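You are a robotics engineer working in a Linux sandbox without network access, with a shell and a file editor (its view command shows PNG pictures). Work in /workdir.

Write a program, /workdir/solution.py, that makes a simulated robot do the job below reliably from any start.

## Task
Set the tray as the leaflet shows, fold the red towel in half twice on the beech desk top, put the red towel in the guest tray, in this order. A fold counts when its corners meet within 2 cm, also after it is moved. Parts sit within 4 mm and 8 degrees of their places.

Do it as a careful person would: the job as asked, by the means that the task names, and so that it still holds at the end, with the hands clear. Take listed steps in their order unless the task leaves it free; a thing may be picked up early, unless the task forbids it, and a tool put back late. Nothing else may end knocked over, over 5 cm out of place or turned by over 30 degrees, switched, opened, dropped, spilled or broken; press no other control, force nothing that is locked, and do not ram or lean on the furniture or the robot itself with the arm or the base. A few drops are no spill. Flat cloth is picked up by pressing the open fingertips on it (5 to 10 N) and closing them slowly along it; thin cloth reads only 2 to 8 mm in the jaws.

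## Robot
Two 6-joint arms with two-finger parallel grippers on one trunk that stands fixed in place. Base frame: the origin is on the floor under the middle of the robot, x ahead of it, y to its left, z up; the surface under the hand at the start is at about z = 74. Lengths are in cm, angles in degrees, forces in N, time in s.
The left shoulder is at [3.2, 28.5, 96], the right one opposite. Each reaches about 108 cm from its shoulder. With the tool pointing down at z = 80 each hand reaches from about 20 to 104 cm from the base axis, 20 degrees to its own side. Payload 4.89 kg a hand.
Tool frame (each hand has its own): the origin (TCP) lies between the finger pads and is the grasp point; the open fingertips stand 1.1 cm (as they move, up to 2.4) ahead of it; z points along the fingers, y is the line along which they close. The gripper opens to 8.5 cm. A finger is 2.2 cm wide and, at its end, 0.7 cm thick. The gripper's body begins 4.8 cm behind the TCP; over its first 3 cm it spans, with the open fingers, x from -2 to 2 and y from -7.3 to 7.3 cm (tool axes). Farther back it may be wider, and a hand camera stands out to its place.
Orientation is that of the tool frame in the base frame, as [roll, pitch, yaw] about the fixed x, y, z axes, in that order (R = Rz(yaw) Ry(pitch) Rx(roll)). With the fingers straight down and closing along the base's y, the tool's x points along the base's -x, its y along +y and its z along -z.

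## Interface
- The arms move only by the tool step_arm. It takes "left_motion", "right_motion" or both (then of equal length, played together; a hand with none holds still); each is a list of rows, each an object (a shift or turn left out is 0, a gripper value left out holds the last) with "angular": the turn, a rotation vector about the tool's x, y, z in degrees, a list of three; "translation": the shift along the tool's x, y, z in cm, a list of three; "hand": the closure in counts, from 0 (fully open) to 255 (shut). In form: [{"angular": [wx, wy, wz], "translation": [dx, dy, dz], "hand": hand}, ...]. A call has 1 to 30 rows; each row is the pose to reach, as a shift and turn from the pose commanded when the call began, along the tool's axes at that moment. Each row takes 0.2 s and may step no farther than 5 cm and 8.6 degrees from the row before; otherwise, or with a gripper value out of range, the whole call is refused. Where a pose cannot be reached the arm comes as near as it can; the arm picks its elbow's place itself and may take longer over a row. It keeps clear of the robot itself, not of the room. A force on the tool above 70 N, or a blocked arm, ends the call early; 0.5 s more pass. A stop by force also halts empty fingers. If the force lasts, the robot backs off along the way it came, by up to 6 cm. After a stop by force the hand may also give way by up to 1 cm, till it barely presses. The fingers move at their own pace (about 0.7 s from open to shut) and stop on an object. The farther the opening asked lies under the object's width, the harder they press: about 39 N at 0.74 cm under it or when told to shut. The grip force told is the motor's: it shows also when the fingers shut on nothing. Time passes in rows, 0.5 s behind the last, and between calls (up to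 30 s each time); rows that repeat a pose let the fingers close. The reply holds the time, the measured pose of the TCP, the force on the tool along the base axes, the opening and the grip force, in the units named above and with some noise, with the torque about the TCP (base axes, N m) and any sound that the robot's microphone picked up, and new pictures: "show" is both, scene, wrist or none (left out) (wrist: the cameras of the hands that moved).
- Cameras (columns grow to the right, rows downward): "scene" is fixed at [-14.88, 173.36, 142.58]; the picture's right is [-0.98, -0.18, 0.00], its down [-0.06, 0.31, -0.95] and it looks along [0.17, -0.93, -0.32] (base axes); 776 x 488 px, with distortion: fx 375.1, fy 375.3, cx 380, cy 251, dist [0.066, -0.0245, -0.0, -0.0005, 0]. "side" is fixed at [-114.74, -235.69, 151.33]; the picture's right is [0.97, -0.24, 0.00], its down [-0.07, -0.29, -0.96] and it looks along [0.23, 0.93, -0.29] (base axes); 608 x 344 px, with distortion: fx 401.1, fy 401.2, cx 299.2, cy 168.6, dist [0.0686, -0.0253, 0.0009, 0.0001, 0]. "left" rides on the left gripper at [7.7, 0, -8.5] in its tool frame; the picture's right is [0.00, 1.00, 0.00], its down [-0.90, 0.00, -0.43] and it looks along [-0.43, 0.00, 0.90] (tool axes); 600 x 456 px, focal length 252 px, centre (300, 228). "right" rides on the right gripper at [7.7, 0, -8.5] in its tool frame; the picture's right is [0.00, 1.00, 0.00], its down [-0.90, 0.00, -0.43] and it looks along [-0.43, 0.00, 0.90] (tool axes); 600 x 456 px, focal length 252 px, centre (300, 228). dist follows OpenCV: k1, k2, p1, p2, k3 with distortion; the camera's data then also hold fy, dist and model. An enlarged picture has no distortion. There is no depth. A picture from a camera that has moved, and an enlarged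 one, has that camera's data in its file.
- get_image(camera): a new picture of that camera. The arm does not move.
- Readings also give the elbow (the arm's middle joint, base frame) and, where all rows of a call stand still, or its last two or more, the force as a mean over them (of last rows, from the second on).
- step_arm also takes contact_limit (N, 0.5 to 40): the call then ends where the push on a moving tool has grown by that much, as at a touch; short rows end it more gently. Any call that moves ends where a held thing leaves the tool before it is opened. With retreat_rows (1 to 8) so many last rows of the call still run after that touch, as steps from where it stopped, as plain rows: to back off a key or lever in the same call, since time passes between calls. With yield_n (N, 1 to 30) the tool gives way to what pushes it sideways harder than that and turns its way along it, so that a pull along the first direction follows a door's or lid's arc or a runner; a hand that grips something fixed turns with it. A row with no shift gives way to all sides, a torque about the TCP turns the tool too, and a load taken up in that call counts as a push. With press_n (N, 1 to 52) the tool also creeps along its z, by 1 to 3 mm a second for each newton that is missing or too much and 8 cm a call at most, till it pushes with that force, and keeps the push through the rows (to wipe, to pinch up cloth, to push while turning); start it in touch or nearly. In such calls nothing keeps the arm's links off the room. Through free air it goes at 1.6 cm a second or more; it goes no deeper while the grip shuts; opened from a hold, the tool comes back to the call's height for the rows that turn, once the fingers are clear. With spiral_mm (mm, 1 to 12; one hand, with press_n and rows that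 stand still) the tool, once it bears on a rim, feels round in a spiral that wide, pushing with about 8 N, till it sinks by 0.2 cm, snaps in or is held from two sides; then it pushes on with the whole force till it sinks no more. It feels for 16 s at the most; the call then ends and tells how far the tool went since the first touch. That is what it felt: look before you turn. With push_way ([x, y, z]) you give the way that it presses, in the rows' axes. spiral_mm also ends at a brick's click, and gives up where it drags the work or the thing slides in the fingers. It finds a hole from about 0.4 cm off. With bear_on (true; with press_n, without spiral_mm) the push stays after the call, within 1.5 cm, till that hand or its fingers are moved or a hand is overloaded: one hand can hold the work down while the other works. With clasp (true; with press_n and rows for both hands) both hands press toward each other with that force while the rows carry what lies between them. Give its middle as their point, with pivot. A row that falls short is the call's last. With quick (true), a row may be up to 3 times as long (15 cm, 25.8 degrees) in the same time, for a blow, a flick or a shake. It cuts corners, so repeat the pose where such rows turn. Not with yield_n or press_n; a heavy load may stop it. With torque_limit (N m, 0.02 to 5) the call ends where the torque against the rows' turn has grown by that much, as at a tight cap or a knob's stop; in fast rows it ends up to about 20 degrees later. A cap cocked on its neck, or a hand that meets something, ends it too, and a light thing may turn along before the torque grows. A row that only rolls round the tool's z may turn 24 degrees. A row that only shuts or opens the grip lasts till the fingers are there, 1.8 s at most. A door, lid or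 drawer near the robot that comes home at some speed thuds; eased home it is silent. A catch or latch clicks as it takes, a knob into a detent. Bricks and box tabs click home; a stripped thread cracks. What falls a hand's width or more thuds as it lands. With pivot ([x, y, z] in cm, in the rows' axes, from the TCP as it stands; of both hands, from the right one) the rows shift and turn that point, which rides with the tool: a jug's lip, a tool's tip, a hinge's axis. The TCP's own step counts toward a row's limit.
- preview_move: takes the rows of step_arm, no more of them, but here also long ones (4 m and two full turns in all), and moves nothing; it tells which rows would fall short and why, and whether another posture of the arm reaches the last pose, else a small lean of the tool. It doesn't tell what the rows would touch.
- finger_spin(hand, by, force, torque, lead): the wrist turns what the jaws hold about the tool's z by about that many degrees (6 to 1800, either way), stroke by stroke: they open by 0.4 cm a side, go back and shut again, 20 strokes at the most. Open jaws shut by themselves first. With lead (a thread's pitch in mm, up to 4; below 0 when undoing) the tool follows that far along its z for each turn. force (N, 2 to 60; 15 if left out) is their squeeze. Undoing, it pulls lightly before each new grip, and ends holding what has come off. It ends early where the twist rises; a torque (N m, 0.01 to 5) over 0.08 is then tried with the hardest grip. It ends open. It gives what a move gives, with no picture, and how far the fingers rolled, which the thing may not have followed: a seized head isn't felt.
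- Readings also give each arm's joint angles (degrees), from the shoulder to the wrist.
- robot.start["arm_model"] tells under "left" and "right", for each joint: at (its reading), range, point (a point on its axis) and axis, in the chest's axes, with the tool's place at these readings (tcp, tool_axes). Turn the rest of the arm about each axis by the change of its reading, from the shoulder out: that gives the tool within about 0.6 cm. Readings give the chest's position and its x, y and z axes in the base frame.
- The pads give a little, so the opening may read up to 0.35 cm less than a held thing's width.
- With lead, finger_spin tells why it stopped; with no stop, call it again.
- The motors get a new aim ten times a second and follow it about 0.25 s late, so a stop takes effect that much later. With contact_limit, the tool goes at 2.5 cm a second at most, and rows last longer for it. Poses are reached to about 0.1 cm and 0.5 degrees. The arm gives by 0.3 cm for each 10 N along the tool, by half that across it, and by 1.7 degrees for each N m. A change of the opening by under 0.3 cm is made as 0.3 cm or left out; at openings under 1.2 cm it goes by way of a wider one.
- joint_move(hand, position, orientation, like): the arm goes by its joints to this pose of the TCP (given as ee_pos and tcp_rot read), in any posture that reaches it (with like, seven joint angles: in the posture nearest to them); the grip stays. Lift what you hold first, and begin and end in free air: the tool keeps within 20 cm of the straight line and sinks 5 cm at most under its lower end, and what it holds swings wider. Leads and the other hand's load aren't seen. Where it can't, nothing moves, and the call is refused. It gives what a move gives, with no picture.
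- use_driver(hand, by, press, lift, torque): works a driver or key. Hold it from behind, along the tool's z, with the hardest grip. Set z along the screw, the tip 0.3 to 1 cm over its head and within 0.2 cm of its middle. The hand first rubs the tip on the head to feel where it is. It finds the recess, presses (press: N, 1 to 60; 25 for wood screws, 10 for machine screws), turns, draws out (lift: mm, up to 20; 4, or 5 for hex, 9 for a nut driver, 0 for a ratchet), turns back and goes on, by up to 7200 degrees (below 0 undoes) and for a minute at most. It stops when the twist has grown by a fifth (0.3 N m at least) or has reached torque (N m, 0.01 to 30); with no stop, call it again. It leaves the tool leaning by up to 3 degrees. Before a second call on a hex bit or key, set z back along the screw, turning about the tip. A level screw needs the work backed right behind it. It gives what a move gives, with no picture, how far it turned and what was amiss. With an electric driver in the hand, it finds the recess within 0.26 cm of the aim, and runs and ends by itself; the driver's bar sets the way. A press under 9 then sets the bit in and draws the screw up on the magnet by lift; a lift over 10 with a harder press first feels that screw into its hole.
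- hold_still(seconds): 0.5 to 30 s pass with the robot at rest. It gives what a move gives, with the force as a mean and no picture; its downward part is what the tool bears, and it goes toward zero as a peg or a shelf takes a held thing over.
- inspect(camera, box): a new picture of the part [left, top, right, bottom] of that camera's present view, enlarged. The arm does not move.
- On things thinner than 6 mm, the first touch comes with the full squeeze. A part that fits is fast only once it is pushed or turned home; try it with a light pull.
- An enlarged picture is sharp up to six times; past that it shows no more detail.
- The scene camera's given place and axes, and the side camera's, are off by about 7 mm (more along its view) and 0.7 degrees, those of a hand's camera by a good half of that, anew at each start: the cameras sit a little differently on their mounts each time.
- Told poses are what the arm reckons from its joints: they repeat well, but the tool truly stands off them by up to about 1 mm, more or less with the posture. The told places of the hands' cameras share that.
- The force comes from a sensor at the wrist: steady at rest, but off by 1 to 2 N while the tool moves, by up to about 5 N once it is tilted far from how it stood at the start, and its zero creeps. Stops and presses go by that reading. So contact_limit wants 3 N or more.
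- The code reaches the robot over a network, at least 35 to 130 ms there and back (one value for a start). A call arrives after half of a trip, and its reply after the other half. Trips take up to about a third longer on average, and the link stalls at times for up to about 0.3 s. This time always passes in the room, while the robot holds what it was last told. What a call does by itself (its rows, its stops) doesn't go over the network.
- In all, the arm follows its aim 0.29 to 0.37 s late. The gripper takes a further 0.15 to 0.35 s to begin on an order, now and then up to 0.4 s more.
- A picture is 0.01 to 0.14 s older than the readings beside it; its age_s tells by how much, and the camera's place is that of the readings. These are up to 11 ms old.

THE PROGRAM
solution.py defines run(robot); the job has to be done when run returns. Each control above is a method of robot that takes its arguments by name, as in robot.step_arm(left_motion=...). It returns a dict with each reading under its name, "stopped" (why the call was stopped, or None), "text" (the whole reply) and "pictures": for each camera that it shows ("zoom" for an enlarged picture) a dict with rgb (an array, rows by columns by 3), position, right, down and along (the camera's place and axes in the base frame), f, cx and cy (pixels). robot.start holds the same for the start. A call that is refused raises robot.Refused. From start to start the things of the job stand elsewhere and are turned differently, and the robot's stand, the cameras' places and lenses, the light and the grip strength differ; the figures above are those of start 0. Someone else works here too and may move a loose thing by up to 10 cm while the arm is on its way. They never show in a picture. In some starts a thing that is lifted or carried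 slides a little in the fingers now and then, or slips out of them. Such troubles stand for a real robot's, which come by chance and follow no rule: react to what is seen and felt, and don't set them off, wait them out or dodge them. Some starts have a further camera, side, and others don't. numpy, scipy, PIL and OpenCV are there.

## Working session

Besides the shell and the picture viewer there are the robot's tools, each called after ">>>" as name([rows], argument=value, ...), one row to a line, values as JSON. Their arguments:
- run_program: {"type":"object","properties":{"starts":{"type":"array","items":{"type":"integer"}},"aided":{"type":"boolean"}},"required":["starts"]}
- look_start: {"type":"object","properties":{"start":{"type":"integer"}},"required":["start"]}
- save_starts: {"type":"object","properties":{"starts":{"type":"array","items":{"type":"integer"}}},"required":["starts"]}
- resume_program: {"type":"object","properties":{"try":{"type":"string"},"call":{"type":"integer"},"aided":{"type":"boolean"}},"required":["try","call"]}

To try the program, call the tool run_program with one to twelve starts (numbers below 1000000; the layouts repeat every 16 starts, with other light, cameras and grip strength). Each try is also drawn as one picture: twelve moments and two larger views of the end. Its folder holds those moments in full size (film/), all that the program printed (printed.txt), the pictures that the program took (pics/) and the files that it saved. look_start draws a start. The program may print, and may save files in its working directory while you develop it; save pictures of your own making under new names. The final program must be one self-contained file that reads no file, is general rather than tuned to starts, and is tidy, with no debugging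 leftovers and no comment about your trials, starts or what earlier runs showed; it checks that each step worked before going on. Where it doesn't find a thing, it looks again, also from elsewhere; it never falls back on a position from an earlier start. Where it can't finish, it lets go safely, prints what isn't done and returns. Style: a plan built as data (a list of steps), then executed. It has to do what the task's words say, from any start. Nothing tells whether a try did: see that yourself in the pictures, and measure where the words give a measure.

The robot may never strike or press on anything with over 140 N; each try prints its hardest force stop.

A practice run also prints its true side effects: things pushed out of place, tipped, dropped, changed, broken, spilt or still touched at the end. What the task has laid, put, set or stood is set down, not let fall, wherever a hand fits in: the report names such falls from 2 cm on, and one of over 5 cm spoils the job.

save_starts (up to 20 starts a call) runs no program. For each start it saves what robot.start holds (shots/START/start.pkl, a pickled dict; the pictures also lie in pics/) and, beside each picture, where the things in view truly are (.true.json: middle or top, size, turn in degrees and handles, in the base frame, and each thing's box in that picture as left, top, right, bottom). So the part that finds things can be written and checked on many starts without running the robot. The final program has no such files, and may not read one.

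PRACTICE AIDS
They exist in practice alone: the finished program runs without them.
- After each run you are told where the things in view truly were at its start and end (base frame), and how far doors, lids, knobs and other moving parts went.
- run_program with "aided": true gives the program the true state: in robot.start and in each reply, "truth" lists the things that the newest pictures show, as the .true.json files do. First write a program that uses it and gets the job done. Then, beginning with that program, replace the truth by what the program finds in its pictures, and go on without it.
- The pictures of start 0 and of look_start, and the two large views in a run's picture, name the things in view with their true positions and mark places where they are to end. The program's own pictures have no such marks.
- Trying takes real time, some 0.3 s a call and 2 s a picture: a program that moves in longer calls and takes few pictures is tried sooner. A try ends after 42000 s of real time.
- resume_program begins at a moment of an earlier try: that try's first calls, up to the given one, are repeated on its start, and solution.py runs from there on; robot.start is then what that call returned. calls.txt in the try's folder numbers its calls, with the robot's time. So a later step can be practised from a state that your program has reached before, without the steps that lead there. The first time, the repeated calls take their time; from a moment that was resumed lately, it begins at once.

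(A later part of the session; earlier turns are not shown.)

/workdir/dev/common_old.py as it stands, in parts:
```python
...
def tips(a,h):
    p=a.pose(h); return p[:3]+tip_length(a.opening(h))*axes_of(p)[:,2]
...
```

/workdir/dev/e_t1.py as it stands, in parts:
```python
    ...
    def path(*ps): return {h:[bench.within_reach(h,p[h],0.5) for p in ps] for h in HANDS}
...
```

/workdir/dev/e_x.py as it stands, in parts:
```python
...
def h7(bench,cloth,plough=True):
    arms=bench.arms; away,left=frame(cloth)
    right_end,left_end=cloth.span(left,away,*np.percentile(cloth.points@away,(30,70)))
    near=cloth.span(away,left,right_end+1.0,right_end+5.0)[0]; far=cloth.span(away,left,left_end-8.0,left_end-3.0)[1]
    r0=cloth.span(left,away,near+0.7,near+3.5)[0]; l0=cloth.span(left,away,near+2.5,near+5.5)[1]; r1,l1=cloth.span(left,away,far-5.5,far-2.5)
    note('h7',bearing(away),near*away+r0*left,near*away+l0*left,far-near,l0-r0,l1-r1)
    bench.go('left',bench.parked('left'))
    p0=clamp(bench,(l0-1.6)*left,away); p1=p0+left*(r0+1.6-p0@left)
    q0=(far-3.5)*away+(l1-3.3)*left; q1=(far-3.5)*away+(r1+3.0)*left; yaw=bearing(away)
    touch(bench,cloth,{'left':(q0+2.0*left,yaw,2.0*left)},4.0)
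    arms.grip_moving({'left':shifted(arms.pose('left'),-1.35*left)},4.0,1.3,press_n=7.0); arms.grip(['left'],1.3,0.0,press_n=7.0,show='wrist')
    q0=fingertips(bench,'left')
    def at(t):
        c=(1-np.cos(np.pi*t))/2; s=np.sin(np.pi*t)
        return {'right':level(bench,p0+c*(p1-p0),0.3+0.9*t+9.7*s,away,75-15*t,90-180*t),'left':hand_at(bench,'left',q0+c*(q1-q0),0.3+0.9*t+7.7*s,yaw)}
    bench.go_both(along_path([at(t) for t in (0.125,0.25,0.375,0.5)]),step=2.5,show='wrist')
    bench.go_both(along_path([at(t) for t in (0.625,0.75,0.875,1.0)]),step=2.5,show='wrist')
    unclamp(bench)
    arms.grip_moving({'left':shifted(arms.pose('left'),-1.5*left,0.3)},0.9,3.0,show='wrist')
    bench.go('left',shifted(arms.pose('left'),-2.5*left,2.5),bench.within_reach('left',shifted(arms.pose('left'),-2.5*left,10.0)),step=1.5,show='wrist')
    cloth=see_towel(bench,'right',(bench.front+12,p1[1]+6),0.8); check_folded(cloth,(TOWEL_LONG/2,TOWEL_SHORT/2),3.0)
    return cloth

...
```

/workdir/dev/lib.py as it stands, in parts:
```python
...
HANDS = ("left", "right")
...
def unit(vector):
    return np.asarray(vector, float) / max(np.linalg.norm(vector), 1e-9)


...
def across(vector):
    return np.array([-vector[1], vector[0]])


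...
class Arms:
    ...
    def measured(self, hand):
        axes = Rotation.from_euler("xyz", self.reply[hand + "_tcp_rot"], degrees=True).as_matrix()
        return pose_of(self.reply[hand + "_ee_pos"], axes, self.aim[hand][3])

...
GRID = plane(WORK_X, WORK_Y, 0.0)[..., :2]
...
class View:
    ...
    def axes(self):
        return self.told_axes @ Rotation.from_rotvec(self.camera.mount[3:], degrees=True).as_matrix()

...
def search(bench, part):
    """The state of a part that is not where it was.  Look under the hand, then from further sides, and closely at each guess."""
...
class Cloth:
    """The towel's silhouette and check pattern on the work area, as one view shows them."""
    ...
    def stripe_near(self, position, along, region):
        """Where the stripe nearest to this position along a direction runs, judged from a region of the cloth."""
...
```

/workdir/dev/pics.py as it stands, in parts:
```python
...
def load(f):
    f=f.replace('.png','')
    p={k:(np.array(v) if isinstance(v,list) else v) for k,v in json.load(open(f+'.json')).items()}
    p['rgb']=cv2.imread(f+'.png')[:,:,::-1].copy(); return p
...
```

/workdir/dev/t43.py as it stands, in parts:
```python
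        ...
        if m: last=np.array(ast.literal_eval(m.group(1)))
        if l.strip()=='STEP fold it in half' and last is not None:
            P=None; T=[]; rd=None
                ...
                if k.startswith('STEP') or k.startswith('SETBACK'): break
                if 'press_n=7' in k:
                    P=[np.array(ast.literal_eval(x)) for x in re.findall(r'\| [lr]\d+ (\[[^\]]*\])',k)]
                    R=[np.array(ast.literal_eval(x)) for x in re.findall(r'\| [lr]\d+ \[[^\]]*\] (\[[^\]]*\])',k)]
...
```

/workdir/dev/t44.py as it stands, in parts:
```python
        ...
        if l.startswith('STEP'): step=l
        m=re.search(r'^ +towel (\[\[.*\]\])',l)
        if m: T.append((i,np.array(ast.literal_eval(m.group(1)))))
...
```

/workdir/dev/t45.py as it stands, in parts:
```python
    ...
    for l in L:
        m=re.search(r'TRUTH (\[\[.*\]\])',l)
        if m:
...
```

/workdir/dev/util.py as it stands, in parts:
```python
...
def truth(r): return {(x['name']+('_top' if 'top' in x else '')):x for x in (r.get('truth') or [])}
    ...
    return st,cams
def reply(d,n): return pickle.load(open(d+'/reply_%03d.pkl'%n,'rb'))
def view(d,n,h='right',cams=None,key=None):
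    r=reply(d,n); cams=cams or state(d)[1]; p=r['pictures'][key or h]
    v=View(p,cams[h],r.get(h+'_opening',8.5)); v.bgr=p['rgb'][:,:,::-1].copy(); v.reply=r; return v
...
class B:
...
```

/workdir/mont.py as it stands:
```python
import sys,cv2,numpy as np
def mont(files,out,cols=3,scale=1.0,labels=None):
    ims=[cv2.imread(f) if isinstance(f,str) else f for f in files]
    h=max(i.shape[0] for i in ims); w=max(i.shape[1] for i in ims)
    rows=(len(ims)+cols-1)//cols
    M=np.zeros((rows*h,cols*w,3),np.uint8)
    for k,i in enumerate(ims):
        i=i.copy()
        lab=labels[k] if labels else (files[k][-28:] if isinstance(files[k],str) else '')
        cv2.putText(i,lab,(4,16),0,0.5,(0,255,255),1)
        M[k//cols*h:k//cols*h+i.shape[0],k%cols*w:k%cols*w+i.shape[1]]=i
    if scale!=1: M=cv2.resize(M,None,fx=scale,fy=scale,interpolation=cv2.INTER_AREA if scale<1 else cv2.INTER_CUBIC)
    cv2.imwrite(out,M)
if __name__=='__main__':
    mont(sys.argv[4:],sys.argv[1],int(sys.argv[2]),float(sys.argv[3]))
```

```bash
cd /workdir && cat > dev/t46.py <<'EOF'
"""fold-1: stripe offset at both pinch points (touch pictures), flat stripe offsets and shear, against hanging mismatch"""
from util import *
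import ast
lib.note=lambda *a:0
R=[]
for f in sorted(glob.glob('/workdir/runs/0[35][2-6]*/log.txt')):
    d=f[:-8]; L=open(f).read().split('\n'); last=None; n=0
    for i,l in enumerate(L):
        m=re.match(r'#(\d+)',l)
        if m: n=int(m.group(1))
        m=re.search(r'TRUTH (\[\[.*\]\])',l)
        if m: last=np.array(ast.literal_eval(m.group(1))); nz=n
        if l.strip()=='STEP fold it in half' and last is not None:
            P=None; T=[]; nt=None; nn=0
            for k in L[i+1:i+30]:
                if k.startswith('STEP') or k.startswith('SETBACK'): break
                m=re.match(r'#(\d+)',k)
                if m: nn=int(m.group(1))
                if 'touch' in k and nt is None: nt=nn
                if 'press_n=7' in k: P=[np.array(ast.literal_eval(x)) for x in re.findall(r'\| [lr]\d+ (\[[^\]]*\])',k)]
                m=re.search(r'^ +towel (\[\[.*\]\])',k)
                if m and P is not None: T.append(np.array(ast.literal_eval(m.group(1))))
            if P is None or len(P)<2 or len(T)<2: continue
            C=last; c=C.mean(0); idx={('f' if C[j,0]>c[0] else 'n')+('l' if C[j,1]>c[1] else 'r'):j for j in range(4)}
            b=B(d); h=list(reply(d,nz-1)['pictures']); h='left' if 'left' in h else 'right'
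            fl=Cloth(b,view(d,nz-1,h,b.cameras),0.2); bx=fl.box
            so=[fl.stripe_near(bx.centre@a,a,fl.mask)-bx.centre@a for a in bx.axes]
            u,v=((GRID-bx.centre)@bx.axes.T).transpose(2,0,1)
            su=[fl.stripe_near(bx.centre@bx.axes[0]+so[0],bx.axes[0],np.abs(v-s*12)<6) for s in(1,-1)]
            sv=[fl.stripe_near(bx.centre@bx.axes[1]+so[1],bx.axes[1],np.abs(u-s*8)<5) for s in(1,-1)]
            shear=np.degrees((su[0]-su[1])/24+(sv[0]-sv[1])/16)
            r=reply(d,nt); tips={}
            for hand in HANDS:
                A=Rotation.from_euler('xyz',r[hand+'_tcp_rot'],degrees=True).as_matrix(); tips[hand]=(np.array(r[hand+'_ee_pos'])+2.1*A[:,2])[:2]
            hs=sorted(HANDS,key=lambda h:tips[h][0]); w=unit(tips[hs[1]]-tips[hs[0]]); a=across(w); at=[]
            for hand in hs:
                cl=Cloth(b,view(d,nt,hand,b.cameras),0.15); p=tips[hand]
                at.append(-(cl.stripe_near(p@a,a,(np.abs((GRID-p)@a)<9)&(np.abs((GRID-p)@w)<4))-p@a))
            dx=[(T[1][idx[e+'l']]-T[1][idx[e+'r']])[:2]@w for e in 'nf']; dz=[T[1][idx[e+'l'],2]-T[1][idx[e+'r'],2] for e in 'nf']
            g=[np.linalg.norm((T[0][j]-C[j])[:2]) for j in range(4)]
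            R.append((idx['nr'],*so,shear,*at,*dz,*dx,max(g)))
            print(d.split('/')[-1],'o%d so %+.2f %+.2f shear %+.2f  fingers-stripe n%+.2f f%+.2f  dz %+.1f %+.1f dx %+.1f %+.1f g%.1f'%R[-1])
np.save('/workdir/dev/t46.npy',R)
EOF
cd dev && python t46.py
```

```text
035_start52 o1 so -0.47 +0.51 shear -1.13  fingers-stripe n-0.54 f-0.53  dz +0.1 +0.2 dx -0.4 -1.1 g2.2
035_start53 o0 so +0.85 +0.52 shear +2.33  fingers-stripe n-0.46 f-0.70  dz -0.1 -0.1 dx +0.9 +1.0 g2.4
035_start55 o1 so -0.52 +0.43 shear -0.45  fingers-stripe n-0.30 f-0.23  dz +0.4 +0.9 dx -0.2 -1.6 g2.4
035_start56 o1 so -0.42 +0.58 shear -0.33  fingers-stripe n-0.41 f-0.55  dz +0.0 +0.3 dx -0.4 -0.6 g2.3
035_start56 o0 so +0.58 +0.61 shear +0.06  fingers-stripe n-0.57 f-0.67  dz +0.6 -2.3 dx +0.2 +3.0 g3.9
035_start56 o0 so +0.63 +0.63 shear +1.26  fingers-stripe n-0.35 f-0.61  dz +0.2 -0.1 dx +1.0 +0.9 g2.4
035_start57 o1 so -0.50 +0.44 shear -1.05  fingers-stripe n-0.40 f-0.54  dz -0.2 -0.2 dx -0.4 -0.3 g2.5
035_start57 o0 so +0.77 +0.65 shear +1.44  fingers-stripe n-0.68 f-0.83  dz -1.5 -0.8 dx +0.5 -0.0 g3.9
035_start57 o2 so -0.36 -0.49 shear +1.34  fingers-stripe n+0.67 f+0.42  dz -0.2 -0.2 dx +1.0 +1.4 g2.4
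035_start58 o1 so -0.45 +0.55 shear -0.49  fingers-stripe n-0.57 f-0.60  dz +0.1 +0.1 dx -0.6 -0.8 g2.2
036_start52 o0 so +0.56 +0.51 shear -0.28  fingers-stripe n-0.61 f-0.51  dz -0.1 +0.0 dx -0.2 +0.1 g2.3
036_start58 o1 so -0.47 +0.55 shear -1.21  fingers-stripe n-0.43 f-0.65  dz +0.3 +0.1 dx -0.8 -0.7 g2.3
036_start59 o2 so -0.37 -0.52 shear +0.42  fingers-stripe n+0.55 f+0.39  dz -0.1 +0.0 dx +0.5 +0.0 g2.2
036_start61 o0 so +0.60 +0.60 shear +0.94  fingers-stripe n-0.42 f-0.52  dz +0.3 +0.3 dx +1.3 -0.0 g2.3
052_start64 o1 so -0.48 +0.44 shear -0.26  fingers-stripe n-0.47 f-0.34  dz +0.3 -0.1 dx +0.3 -0.3 g2.3
052_start65 o3 so +0.55 -0.61 shear -1.50  fingers-stripe n+0.41 f+0.79  dz +0.2 +0.1 dx -1.2 -1.9 g2.2
052_start66 o0 so +0.60 +0.68 shear +1.10  fingers-stripe n-0.50 f-0.84  dz -0.5 +0.5 dx +1.1 -0.2 g2.3
052_start70 o1 so -0.48 +0.50 shear -0.46  fingers-stripe n-0.48 f-0.38  dz +0.1 +0.2 dx -0.5 -0.5 g2.2
052_start79 o1 so -0.43 +0.52 shear +0.29  fingers-stripe n-0.46 f-0.51  dz +0.6 +0.2 dx -0.5 -0.6 g2.3
053_start80 o0 so +0.52 +0.43 shear +0.65  fingers-stripe n-0.48 f-0.38  dz -0.6 -0.6 dx -0.1 +0.5 g2.4
053_start81 o0 so +0.60 +0.52 shear +1.08  fingers-stripe n-0.81 f-0.51  dz -0.1 -0.8 dx +0.6 +1.3 g2.1
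053_start82 o1 so -0.43 +0.43 shear -0.17  fingers-stripe n-0.53 f-0.50  dz +0.1 +1.0 dx +0.1 -1.5 g2.3
053_start86 o1 so -0.49 +0.46 shear -0.73  fingers-stripe n-0.45 f-0.29  dz +0.1 -0.1 dx -0.6 -0.8 g2.2
053_start95 o1 so -0.43 +0.44 shear +0.03  fingers-stripe n-0.40 f-0.49  dz +0.5 -0.1 dx -0.1 -0.2 g2.3
054_start81 o0 so +0.57 +0.53 shear +0.42  fingers-stripe n-0.62 f-0.70  dz -0.1 +0.5 dx +1.1 +0.9 g3.1
054_start82 o2 so -0.42 -0.65 shear +0.86  fingers-stripe n+0.38 f+0.57  dz -0.4 -2.3 dx -0.5 +0.9 g3.3
054_start86 o1 so -0.50 +0.38 shear -0.88  fingers-stripe n-0.48 f-0.27  dz -0.3 +0.7 dx -1.1 -1.0 g2.2
054_start90 o0 so +0.60 +0.48 shear +0.84  fingers-stripe n-0.46 f-0.47  dz -1.0 +0.4 dx +1.1 +0.7 g3.9
054_start95 o0 so +0.56 +0.45 shear +0.03  fingers-stripe n-0.58 f-0.36  dz +0.1 -0.3 dx +0.6 +0.4 g2.4
054_start99 o2 so -0.60 -0.55 shear +0.52  fingers-stripe n+0.56 f+0.43  dz +0.5 +0.3 dx +0.9 +0.6 g2.3
```

```bash
cd /workdir/dev && python -c "
import numpy as np
R=np.load('t46.npy'); R=R[R[:,-1]<2.8]
o,sx,sy,sh,an,af,zn,zf,dn,df,g=R.T
chi=np.sign(sx*sy); an=an+0.5*np.sign(sy); af=af+0.5*np.sign(sy)
def fit(y,X,names):
    X=np.column_stack(X); c,*_=np.linalg.lstsq(X,y,rcond=None); r=y-X@c; s=r.std()*np.sqrt(len(y)/(len(y)-X.shape[1])); e=s*np.sqrt(np.diag(np.linalg.inv(X.T@X)))
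    print(' '.join('%s %.2f+-%.2f'%t for t in zip(names,c,e)),'rms %.2f of %.2f'%(s,y.std()))
d=(dn+df)/2
fit(d,[chi],['chi']); fit(d,[sh],['shear']); fit(d,[chi,sh],['chi','shear']); fit(d,[chi,sh,af-an],['chi','shear','skew'])
fit(zn,[an,chi,1+0*an],['at','chi','c']); fit(zf,[af,chi,1+0*an],['at','chi','c'])
"

```

```text
chi 0.64+-0.08 rms 0.38 of 0.73
shear 0.69+-0.08 rms 0.35 of 0.73
chi 0.35+-0.09 shear 0.40+-0.10 rms 0.29 of 0.73
chi 0.37+-0.09 shear 0.35+-0.11 skew -0.35+-0.36 rms 0.29 of 0.73
at 0.47+-0.57 chi -0.10+-0.06 c 0.05+-0.06 rms 0.28 of 0.29
at -0.34+-0.57 chi -0.18+-0.09 c 0.07+-0.08 rms 0.39 of 0.40
```

```bash
cd /workdir && ls runs/053_start80 | grep -v reply_ ; for r in 052_start64 053_start80 053_start81 053_start86 053_start95 054_start81 054_start82 054_start90 054_start95; do echo "$r $(awk '/STEP fold it in half$/{on=1} on&&/press_n=7/{print} on&&/pinched/{exit}' runs/$r/log.txt | sed -E 's/^#[0-9]+ [0-9]+s step_arm //; s/\[[-0-9.]+, [-0-9.]+, ([0-9.]+)\] \[[^]]*\]/\1/g; s/ press_n=7.0//' | tr '\n' ' ')"; done; grep -n "def pinch" -A9 dev/old/src_ctx8/g_towel.py; grep -n "def fold_once" -A14 dev/old/src_ctx8/g_towel.py
```

```text
calls.txt
film
film.png
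log.txt
pics
printed.txt
solution.py
state.pkl
052_start64 t=336.1 | l4 76.25 F[-0.2, -1.3, 8.0] o5.07 g1 | r4 76.28 F[-1.6, -1.0, 8.3] o5.07 g2 t=343.5 | l5 76.56 F[0.5, -1.6, 7.1] o0.33 g4 | r5 76.61 F[0.3, 0.7, 7.7] o0.24 g33 
053_start80 t=312.6 | l4 76.29 F[-0.1, -0.5, 2.6] o5.03 g0 | r4 76.25 F[-1.8, -1.3, 8.3] o5.07 g1 t=314.1 | l4 76.27 F[-1.1, 0.1, 6.0] o5.03 g0 | r4 76.25 F[-1.5, -1.5, 6.6] o5.03 g1 t=317.2 | l5 76.58 F[-0.3, -1.8, 8.1] o0.24 g38 | r5 76.59 F[-0.3, 0.4, 5.3] o0.24 g38 
053_start81 t=365.0 | l4 76.2 F[-1.3, 0.5, 6.4] o5.03 g1 | r4 76.26 F[-1.1, -0.8, 7.2] o5.07 g1 t=373.3 | l5 76.5 F[0.8, 0.5, 8.0] o0.30 g14 | r5 76.6 F[-0.5, 1.6, 7.3] o0.22 g34 
053_start86 t=349.2 | l4 76.2 F[-1.8, -0.3, 6.3] o5.04 g0 | r4 76.31 F[-0.9, -1.0, 6.3] o5.04 g1 t=352.4 | l5 76.55 F[0.0, -2.2, 6.6] o0.24 g34 | r5 76.62 F[-1.6, -0.7, 8.4] o0.24 g34 
053_start95 t=328.4 | l4 76.23 F[-0.6, -0.7, 6.8] o5.07 g1 | r4 76.23 F[-1.4, 0.1, 7.8] o5.07 g1 t=331.7 | l5 76.56 F[0.4, -0.2, 7.9] o0.22 g37 | r5 76.6 F[0.8, 0.1, 7.3] o0.22 g36 
054_start81 t=267.8 | l4 76.18 F[-1.7, 0.8, 6.9] o5.03 g1 | r4 76.25 F[-1.5, -1.1, 7.7] o5.03 g1 t=271.9 | l5 76.52 F[0.0, 0.2, 6.1] o0.22 g35 | r5 76.59 F[-1.3, -0.4, 8.3] o0.22 g35 
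054_start82 t=396.0 | l4 76.22 F[-2.3, 0.8, 7.0] o5.08 g1 | r4 76.24 F[-0.5, -0.4, 6.2] o4.99 g1 t=401.4 | l5 76.54 F[-2.1, 1.4, 6.8] o0.23 g26 | r5 76.59 F[1.1, 1.6, 6.0] o0.23 g26 
054_start90 t=266.9 | l4 76.31 F[-0.2, -0.1, 3.9] o5.03 g1 | r4 76.37 F[-0.3, -0.6, 0.6] o5.03 g0 t=268.4 | l4 76.29 F[-1.2, 0.3, 7.9] o5.07 g1 | r4 76.3 F[-1.1, -1.6, 8.1] o5.07 g1 t=272.4 | l5 76.62 F[1.4, -0.8, 6.8] o0.23 g25 | r5 76.67 F[-0.5, -1.8, 8.9] o0.31 g26 
054_start95 t=263.6 | l4 76.24 F[1.1, -1.1, 7.8] o5.03 g1 | r4 76.25 F[-1.1, -0.9, 6.2] o5.07 g1 t=271.1 | l5 76.59 F[0.4, -2.5, 6.4] o0.41 g5 | r5 76.6 F[0.6, -0.5, 6.8] o0.22 g37 
95:def pinch(bench, grips, opening):
96-    """Gather the cloth between the fingertips into a ridge, and raise it a little."""
97-    arms, hands = bench.arms, list(grips)
98-    touch(bench, grips, opening)
99-    if arms.grip(hands, *np.linspace(opening, 1.3, int(opening))[1:], 0.0, press_n=PINCH_FORCE):
100-        arms.grip(hands, 1.3, 0.0, press_n=PINCH_FORCE)
101-    carry(bench, {hand: [shifted(arms.pose(hand), z=3.0)] for hand in hands}, step=2.0)
102-    note('   pinched', [bench.arms.opening(hand) for hand in hands])
103-
104-
402:def fold_once(bench):
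403-    """Lift the towel by its middle line, so that its halves hang side by side, and lay it down over the desk's edge.
404-
405-    It is laid askew, so that the left pair of corners juts out over the edge where the jaws can get under it.
406-    """
407-    near, far = crease_ends(bench.cloth, 1.6)
408-    yaw, way, angle = bearing(far - near), heading(SKEW), 90.0 + SKEW
409-    pinch(bench, {"left": (far, yaw, UPRIGHT), "right": (near, yaw, UPRIGHT)}, 5.0)
410-    line = Line(bench)
411-    line.width -= 0.3
412-    line.go((line.middle, TOWEL_LONG / 2), angle=line.angle)
413-    line.stretch(line.width + 4.0)
414-    end = np.array([bench.front - JUT, work_centre(bench)[1] + 11.0]) + 18.0 * way - TOWEL_SHORT / 2 * across(way)
415-    line.go((end - 27.0 * way, 21.0), angle=angle)
416-    line.go(*((end - back * way, height) for back, height in ((26.0, 13.5), (19.0, 11.0), (4.0, 2.5), (0.0, 0.7))), angle=angle)
```

```bash
cd /workdir && cat > dev/t47.py <<'EOF'
import re,glob,numpy as np
R=np.load('/workdir/dev/t46.npy'); k=0
for f in sorted(glob.glob('/workdir/runs/0[35][2-6]*/log.txt')):
    L=open(f).read().split('\n')
    for i,l in enumerate(L):
        if l.strip()=='STEP fold it in half' and any('TRUTH' in x for x in L[:i]):
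            P=[]
            for x in L[i+1:i+30]:
                if 'pinched' in x or x.startswith('SETBACK'): break
                if 'press_n=7' in x: P.append(x)
            if len(P)<2 or 'pinched' not in x: continue
            t=[float(re.search(r't=([\d.]+)',p).group(1)) for p in P]
            print(f.split('/')[-2],'g%.1f'%R[k,-1],'dt %.1f'%(t[-1]-t[-2]),re.findall(r'o[\d.]+ g\d+',P[-1]),P[-1][P[-1].index('press_n')+11:][:150]); k+=1
EOF
python dev/t47.py; diff <(sed -n '/^class Arms/,/^# ---/p' runs/053_start80/solution.py) <(sed -n '/^class Arms/,/^# ---/p' runs/054_start90/solution.py)
```

```text
035_start52 g2.2 dt 5.7 [] 
035_start53 g2.4 dt 3.4 [] 
035_start55 g2.4 dt 7.5 [] 
035_start56 g2.3 dt 8.8 [] 
035_start56 g3.9 dt 7.6 [] 
035_start56 g2.4 dt 8.8 [] 
035_start57 g2.5 dt 7.5 [] 
035_start57 g3.9 dt 8.7 [] 
035_start57 g2.4 dt 3.9 [] 
035_start58 g2.2 dt 7.8 [] 
036_start52 g2.3 dt 7.5 [] 
036_start58 g2.3 dt 9.0 [] 
036_start59 g2.2 dt 7.7 [] 
036_start61 g2.3 dt 4.7 [] 
052_start64 g2.3 dt 7.4 ['o0.33 g4', 'o0.24 g33'] 
052_start65 g2.2 dt 7.8 ['o0.39 g4', 'o0.37 g3'] 
052_start66 g2.3 dt 3.4 ['o0.23 g44', 'o0.23 g43'] 
052_start70 g2.2 dt 4.5 ['o0.24 g33', 'o0.24 g33'] 
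052_start79 g2.3 dt 7.5 ['o0.25 g32', 'o0.36 g4'] 
053_start80 g2.4 dt 3.1 ['o0.24 g38', 'o0.24 g38'] 
053_start81 g2.1 dt 8.3 ['o0.30 g14', 'o0.22 g34'] 
053_start82 g2.3 dt 4.9 ['o0.23 g25', 'o0.23 g26'] 
053_start86 g2.2 dt 3.2 ['o0.24 g34', 'o0.24 g34'] 
053_start95 g2.3 dt 3.3 ['o0.22 g37', 'o0.22 g36'] 
054_start81 g3.1 dt 4.1 ['o0.22 g35', 'o0.22 g35'] 
054_start82 g3.3 dt 5.4 ['o0.23 g26', 'o0.23 g26'] 
054_start86 g2.2 dt 7.6 ['o0.24 g34', 'o0.33 g3'] 
054_start90 g3.9 dt 4.0 ['o0.23 g25', 'o0.31 g26'] 
054_start95 g2.4 dt 7.5 ['o0.41 g5', 'o0.22 g37'] 
054_start99 g2.3 dt 3.9 ['o0.24 g27', 'o0.24 g27'] 
```

```bash
cd /workdir/dev && cat > t48.py <<'EOF'
from util import *
for r in sys.argv[1:]:
    d='/workdir/runs/'+r; L=open(d+'/log.txt').read().split('\n'); i=max(k for k,l in enumerate(L) if l.startswith('STEP lay it')); print(r)
    for l in L[i:]:
        m=re.match(r'#(\d+)',l)
        if not m or 'inspect' in l: continue
        n=int(m.group(1)); s=re.sub(r'^#\d+ \d+s step_arm t=[\d.]+ ','',l)[:100]
        if os.path.exists(d+'/reply_%03d.pkl'%n):
            T=truth(reply(d,n)); t=[v for k,v in T.items() if 'tray' in k]
            if t: s+=' TRAY %s %s'%(t[0].get('centre') or t[0].get('top'),t[0].get('turn',t[0].get('yaw')))
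        print('  ',n,s)
EOF
python t48.py 054_start95 054_start81 | cut -c1-190
```

```text
054_start95
   143 | r22 [55.27, -8.66, 75.07] [-107.0, -0.1, -66.9] F[0.7, 1.2, 0.4] o5.51 g0 
   144 | r4 [60.4, -6.56, 75.03] [-107.1, -0.1, -66.9] F[0.5, 1.2, -0.2] o5.51 g0 show=wrist TRAY [79.0, -30.5, 74.5] -90.0
   145 | r4 [59.99, -6.67, 76.78] [-107.1, -0.1, -66.9] F[1.0, 1.3, -0.4] o5.51 g0 show=wrist TRAY [79.0, -30.5, 74.5] -90.0
   146 | r10 [59.33, -6.96, 75.06] [-106.8, -0.1, -67.1] F[0.8, 1.3, 0.3] o1.33 g0 
   147 | r2 [59.35, -6.95, 75.12] [-106.7, 0.0, -67.1] F[1.3, 1.2, 2.6] o0.41 g36 show=wrist TRAY [79.0, -30.5, 74.5] -90.0
   148 | r30 [87.09, -35.58, 101.64] [-156.2, -31.8, -139.0] F[0.3, 0.2, 0.4] o0.41 g37 show=wrist TRAY [79.0, -30.5, 74.5] -90.0
   150 | r18 [71.14, -22.65, 77.37] [-133.9, -25.0, -150.0] F[4.2, -2.8, 7.8] o0.41 g37 show=wrist TRAY [79.0, -30.5, 74.5] -90.0
   152 | r6 [72.15, -23.47, 78.08] [-134.5, -25.2, -149.7] F[0.1, 0.6, -0.1] o3.48 g0 show=wrist TRAY [79.0, -30.5, 74.5] -90.0
   153 | r11 [71.31, -17.5, 89.15] [-134.5, -25.2, -149.7] F[0.7, 0.7, 0.4] o3.48 g0 show=wrist TRAY [78.6, -29.6, 74.5] -92.0
   154 | l10 [61.9, 41.99, 101.92] [-180.0, 0.2, -179.9] F[0.9, -0.8, 0.3] o8.47 g0 | r10 [79.19, -30.29, 1 TRAY [78.6, -29.6, 74.5] -92.0
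054_start81
   144 | r21 [50.33, -7.05, 75.11] [-107.0, 0.0, -70.5] F[2.5, -1.8, -0.8] o5.51 g0 
   145 | r4 [55.31, -5.3, 75.17] [-107.0, 0.1, -70.5] F[2.1, -2.0, -0.6] o5.51 g0 show=wrist TRAY [74.0, -45.5, 74.5] -90.0
   146 | r4 [54.99, -5.4, 76.82] [-107.0, 0.1, -70.5] F[2.9, -2.4, -0.4] o5.51 g0 show=wrist TRAY [74.0, -45.5, 74.5] -90.0
   147 | r10 [54.4, -5.6, 75.14] [-106.7, -0.1, -70.5] F[2.9, -2.0, -0.8] o1.33 g0 
   148 | r2 [54.35, -5.66, 75.25] [-106.5, 0.0, -70.5] F[1.3, -2.1, 1.9] o0.44 g35 show=wrist TRAY [74.0, -45.5, 74.5] -90.0
   149 | r18 [66.46, -11.63, 100.93] [-160.0, -27.1, -69.0] F[0.6, -0.2, -1.3] o0.41 g35 show=wrist TRAY [74.0, -45.5, 74.5] -90.0
   150 | r18 [84.16, -49.03, 101.27] [-155.1, -36.1, -136.7] F[-0.7, 0.4, 0.0] o0.41 g34 show=wrist TRAY [74.0, -45.5, 74.5] -90.0
   152 | r18 [65.91, -37.81, 77.34] [-132.1, -28.3, -148.9] F[2.9, -2.9, 6.4] o0.48 g35 show=wrist TRAY [74.0, -45.5, 74.5] -90.0
   154 | r6 [66.95, -38.59, 78.11] [-132.7, -28.6, -148.5] F[-1.3, -0.2, 0.2] o3.55 g0 show=wrist TRAY [74.0, -45.5, 74.5] -90.0
   155 | r11 [66.18, -32.68, 89.12] [-132.7, -28.6, -148.5] F[-1.5, -0.4, -0.3] o3.55 g0 show=wrist TRAY [73.7, -44.8, 74.5] -92.0
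   156 | l11 [62.06, 42.03, 101.97] [-179.9, 0.0, 179.9] F[-0.2, 0.5, -0.2] o8.47 g0 | r11 [74.32, -44.86,  TRAY [73.7, -44.8, 74.5] -92.0
```

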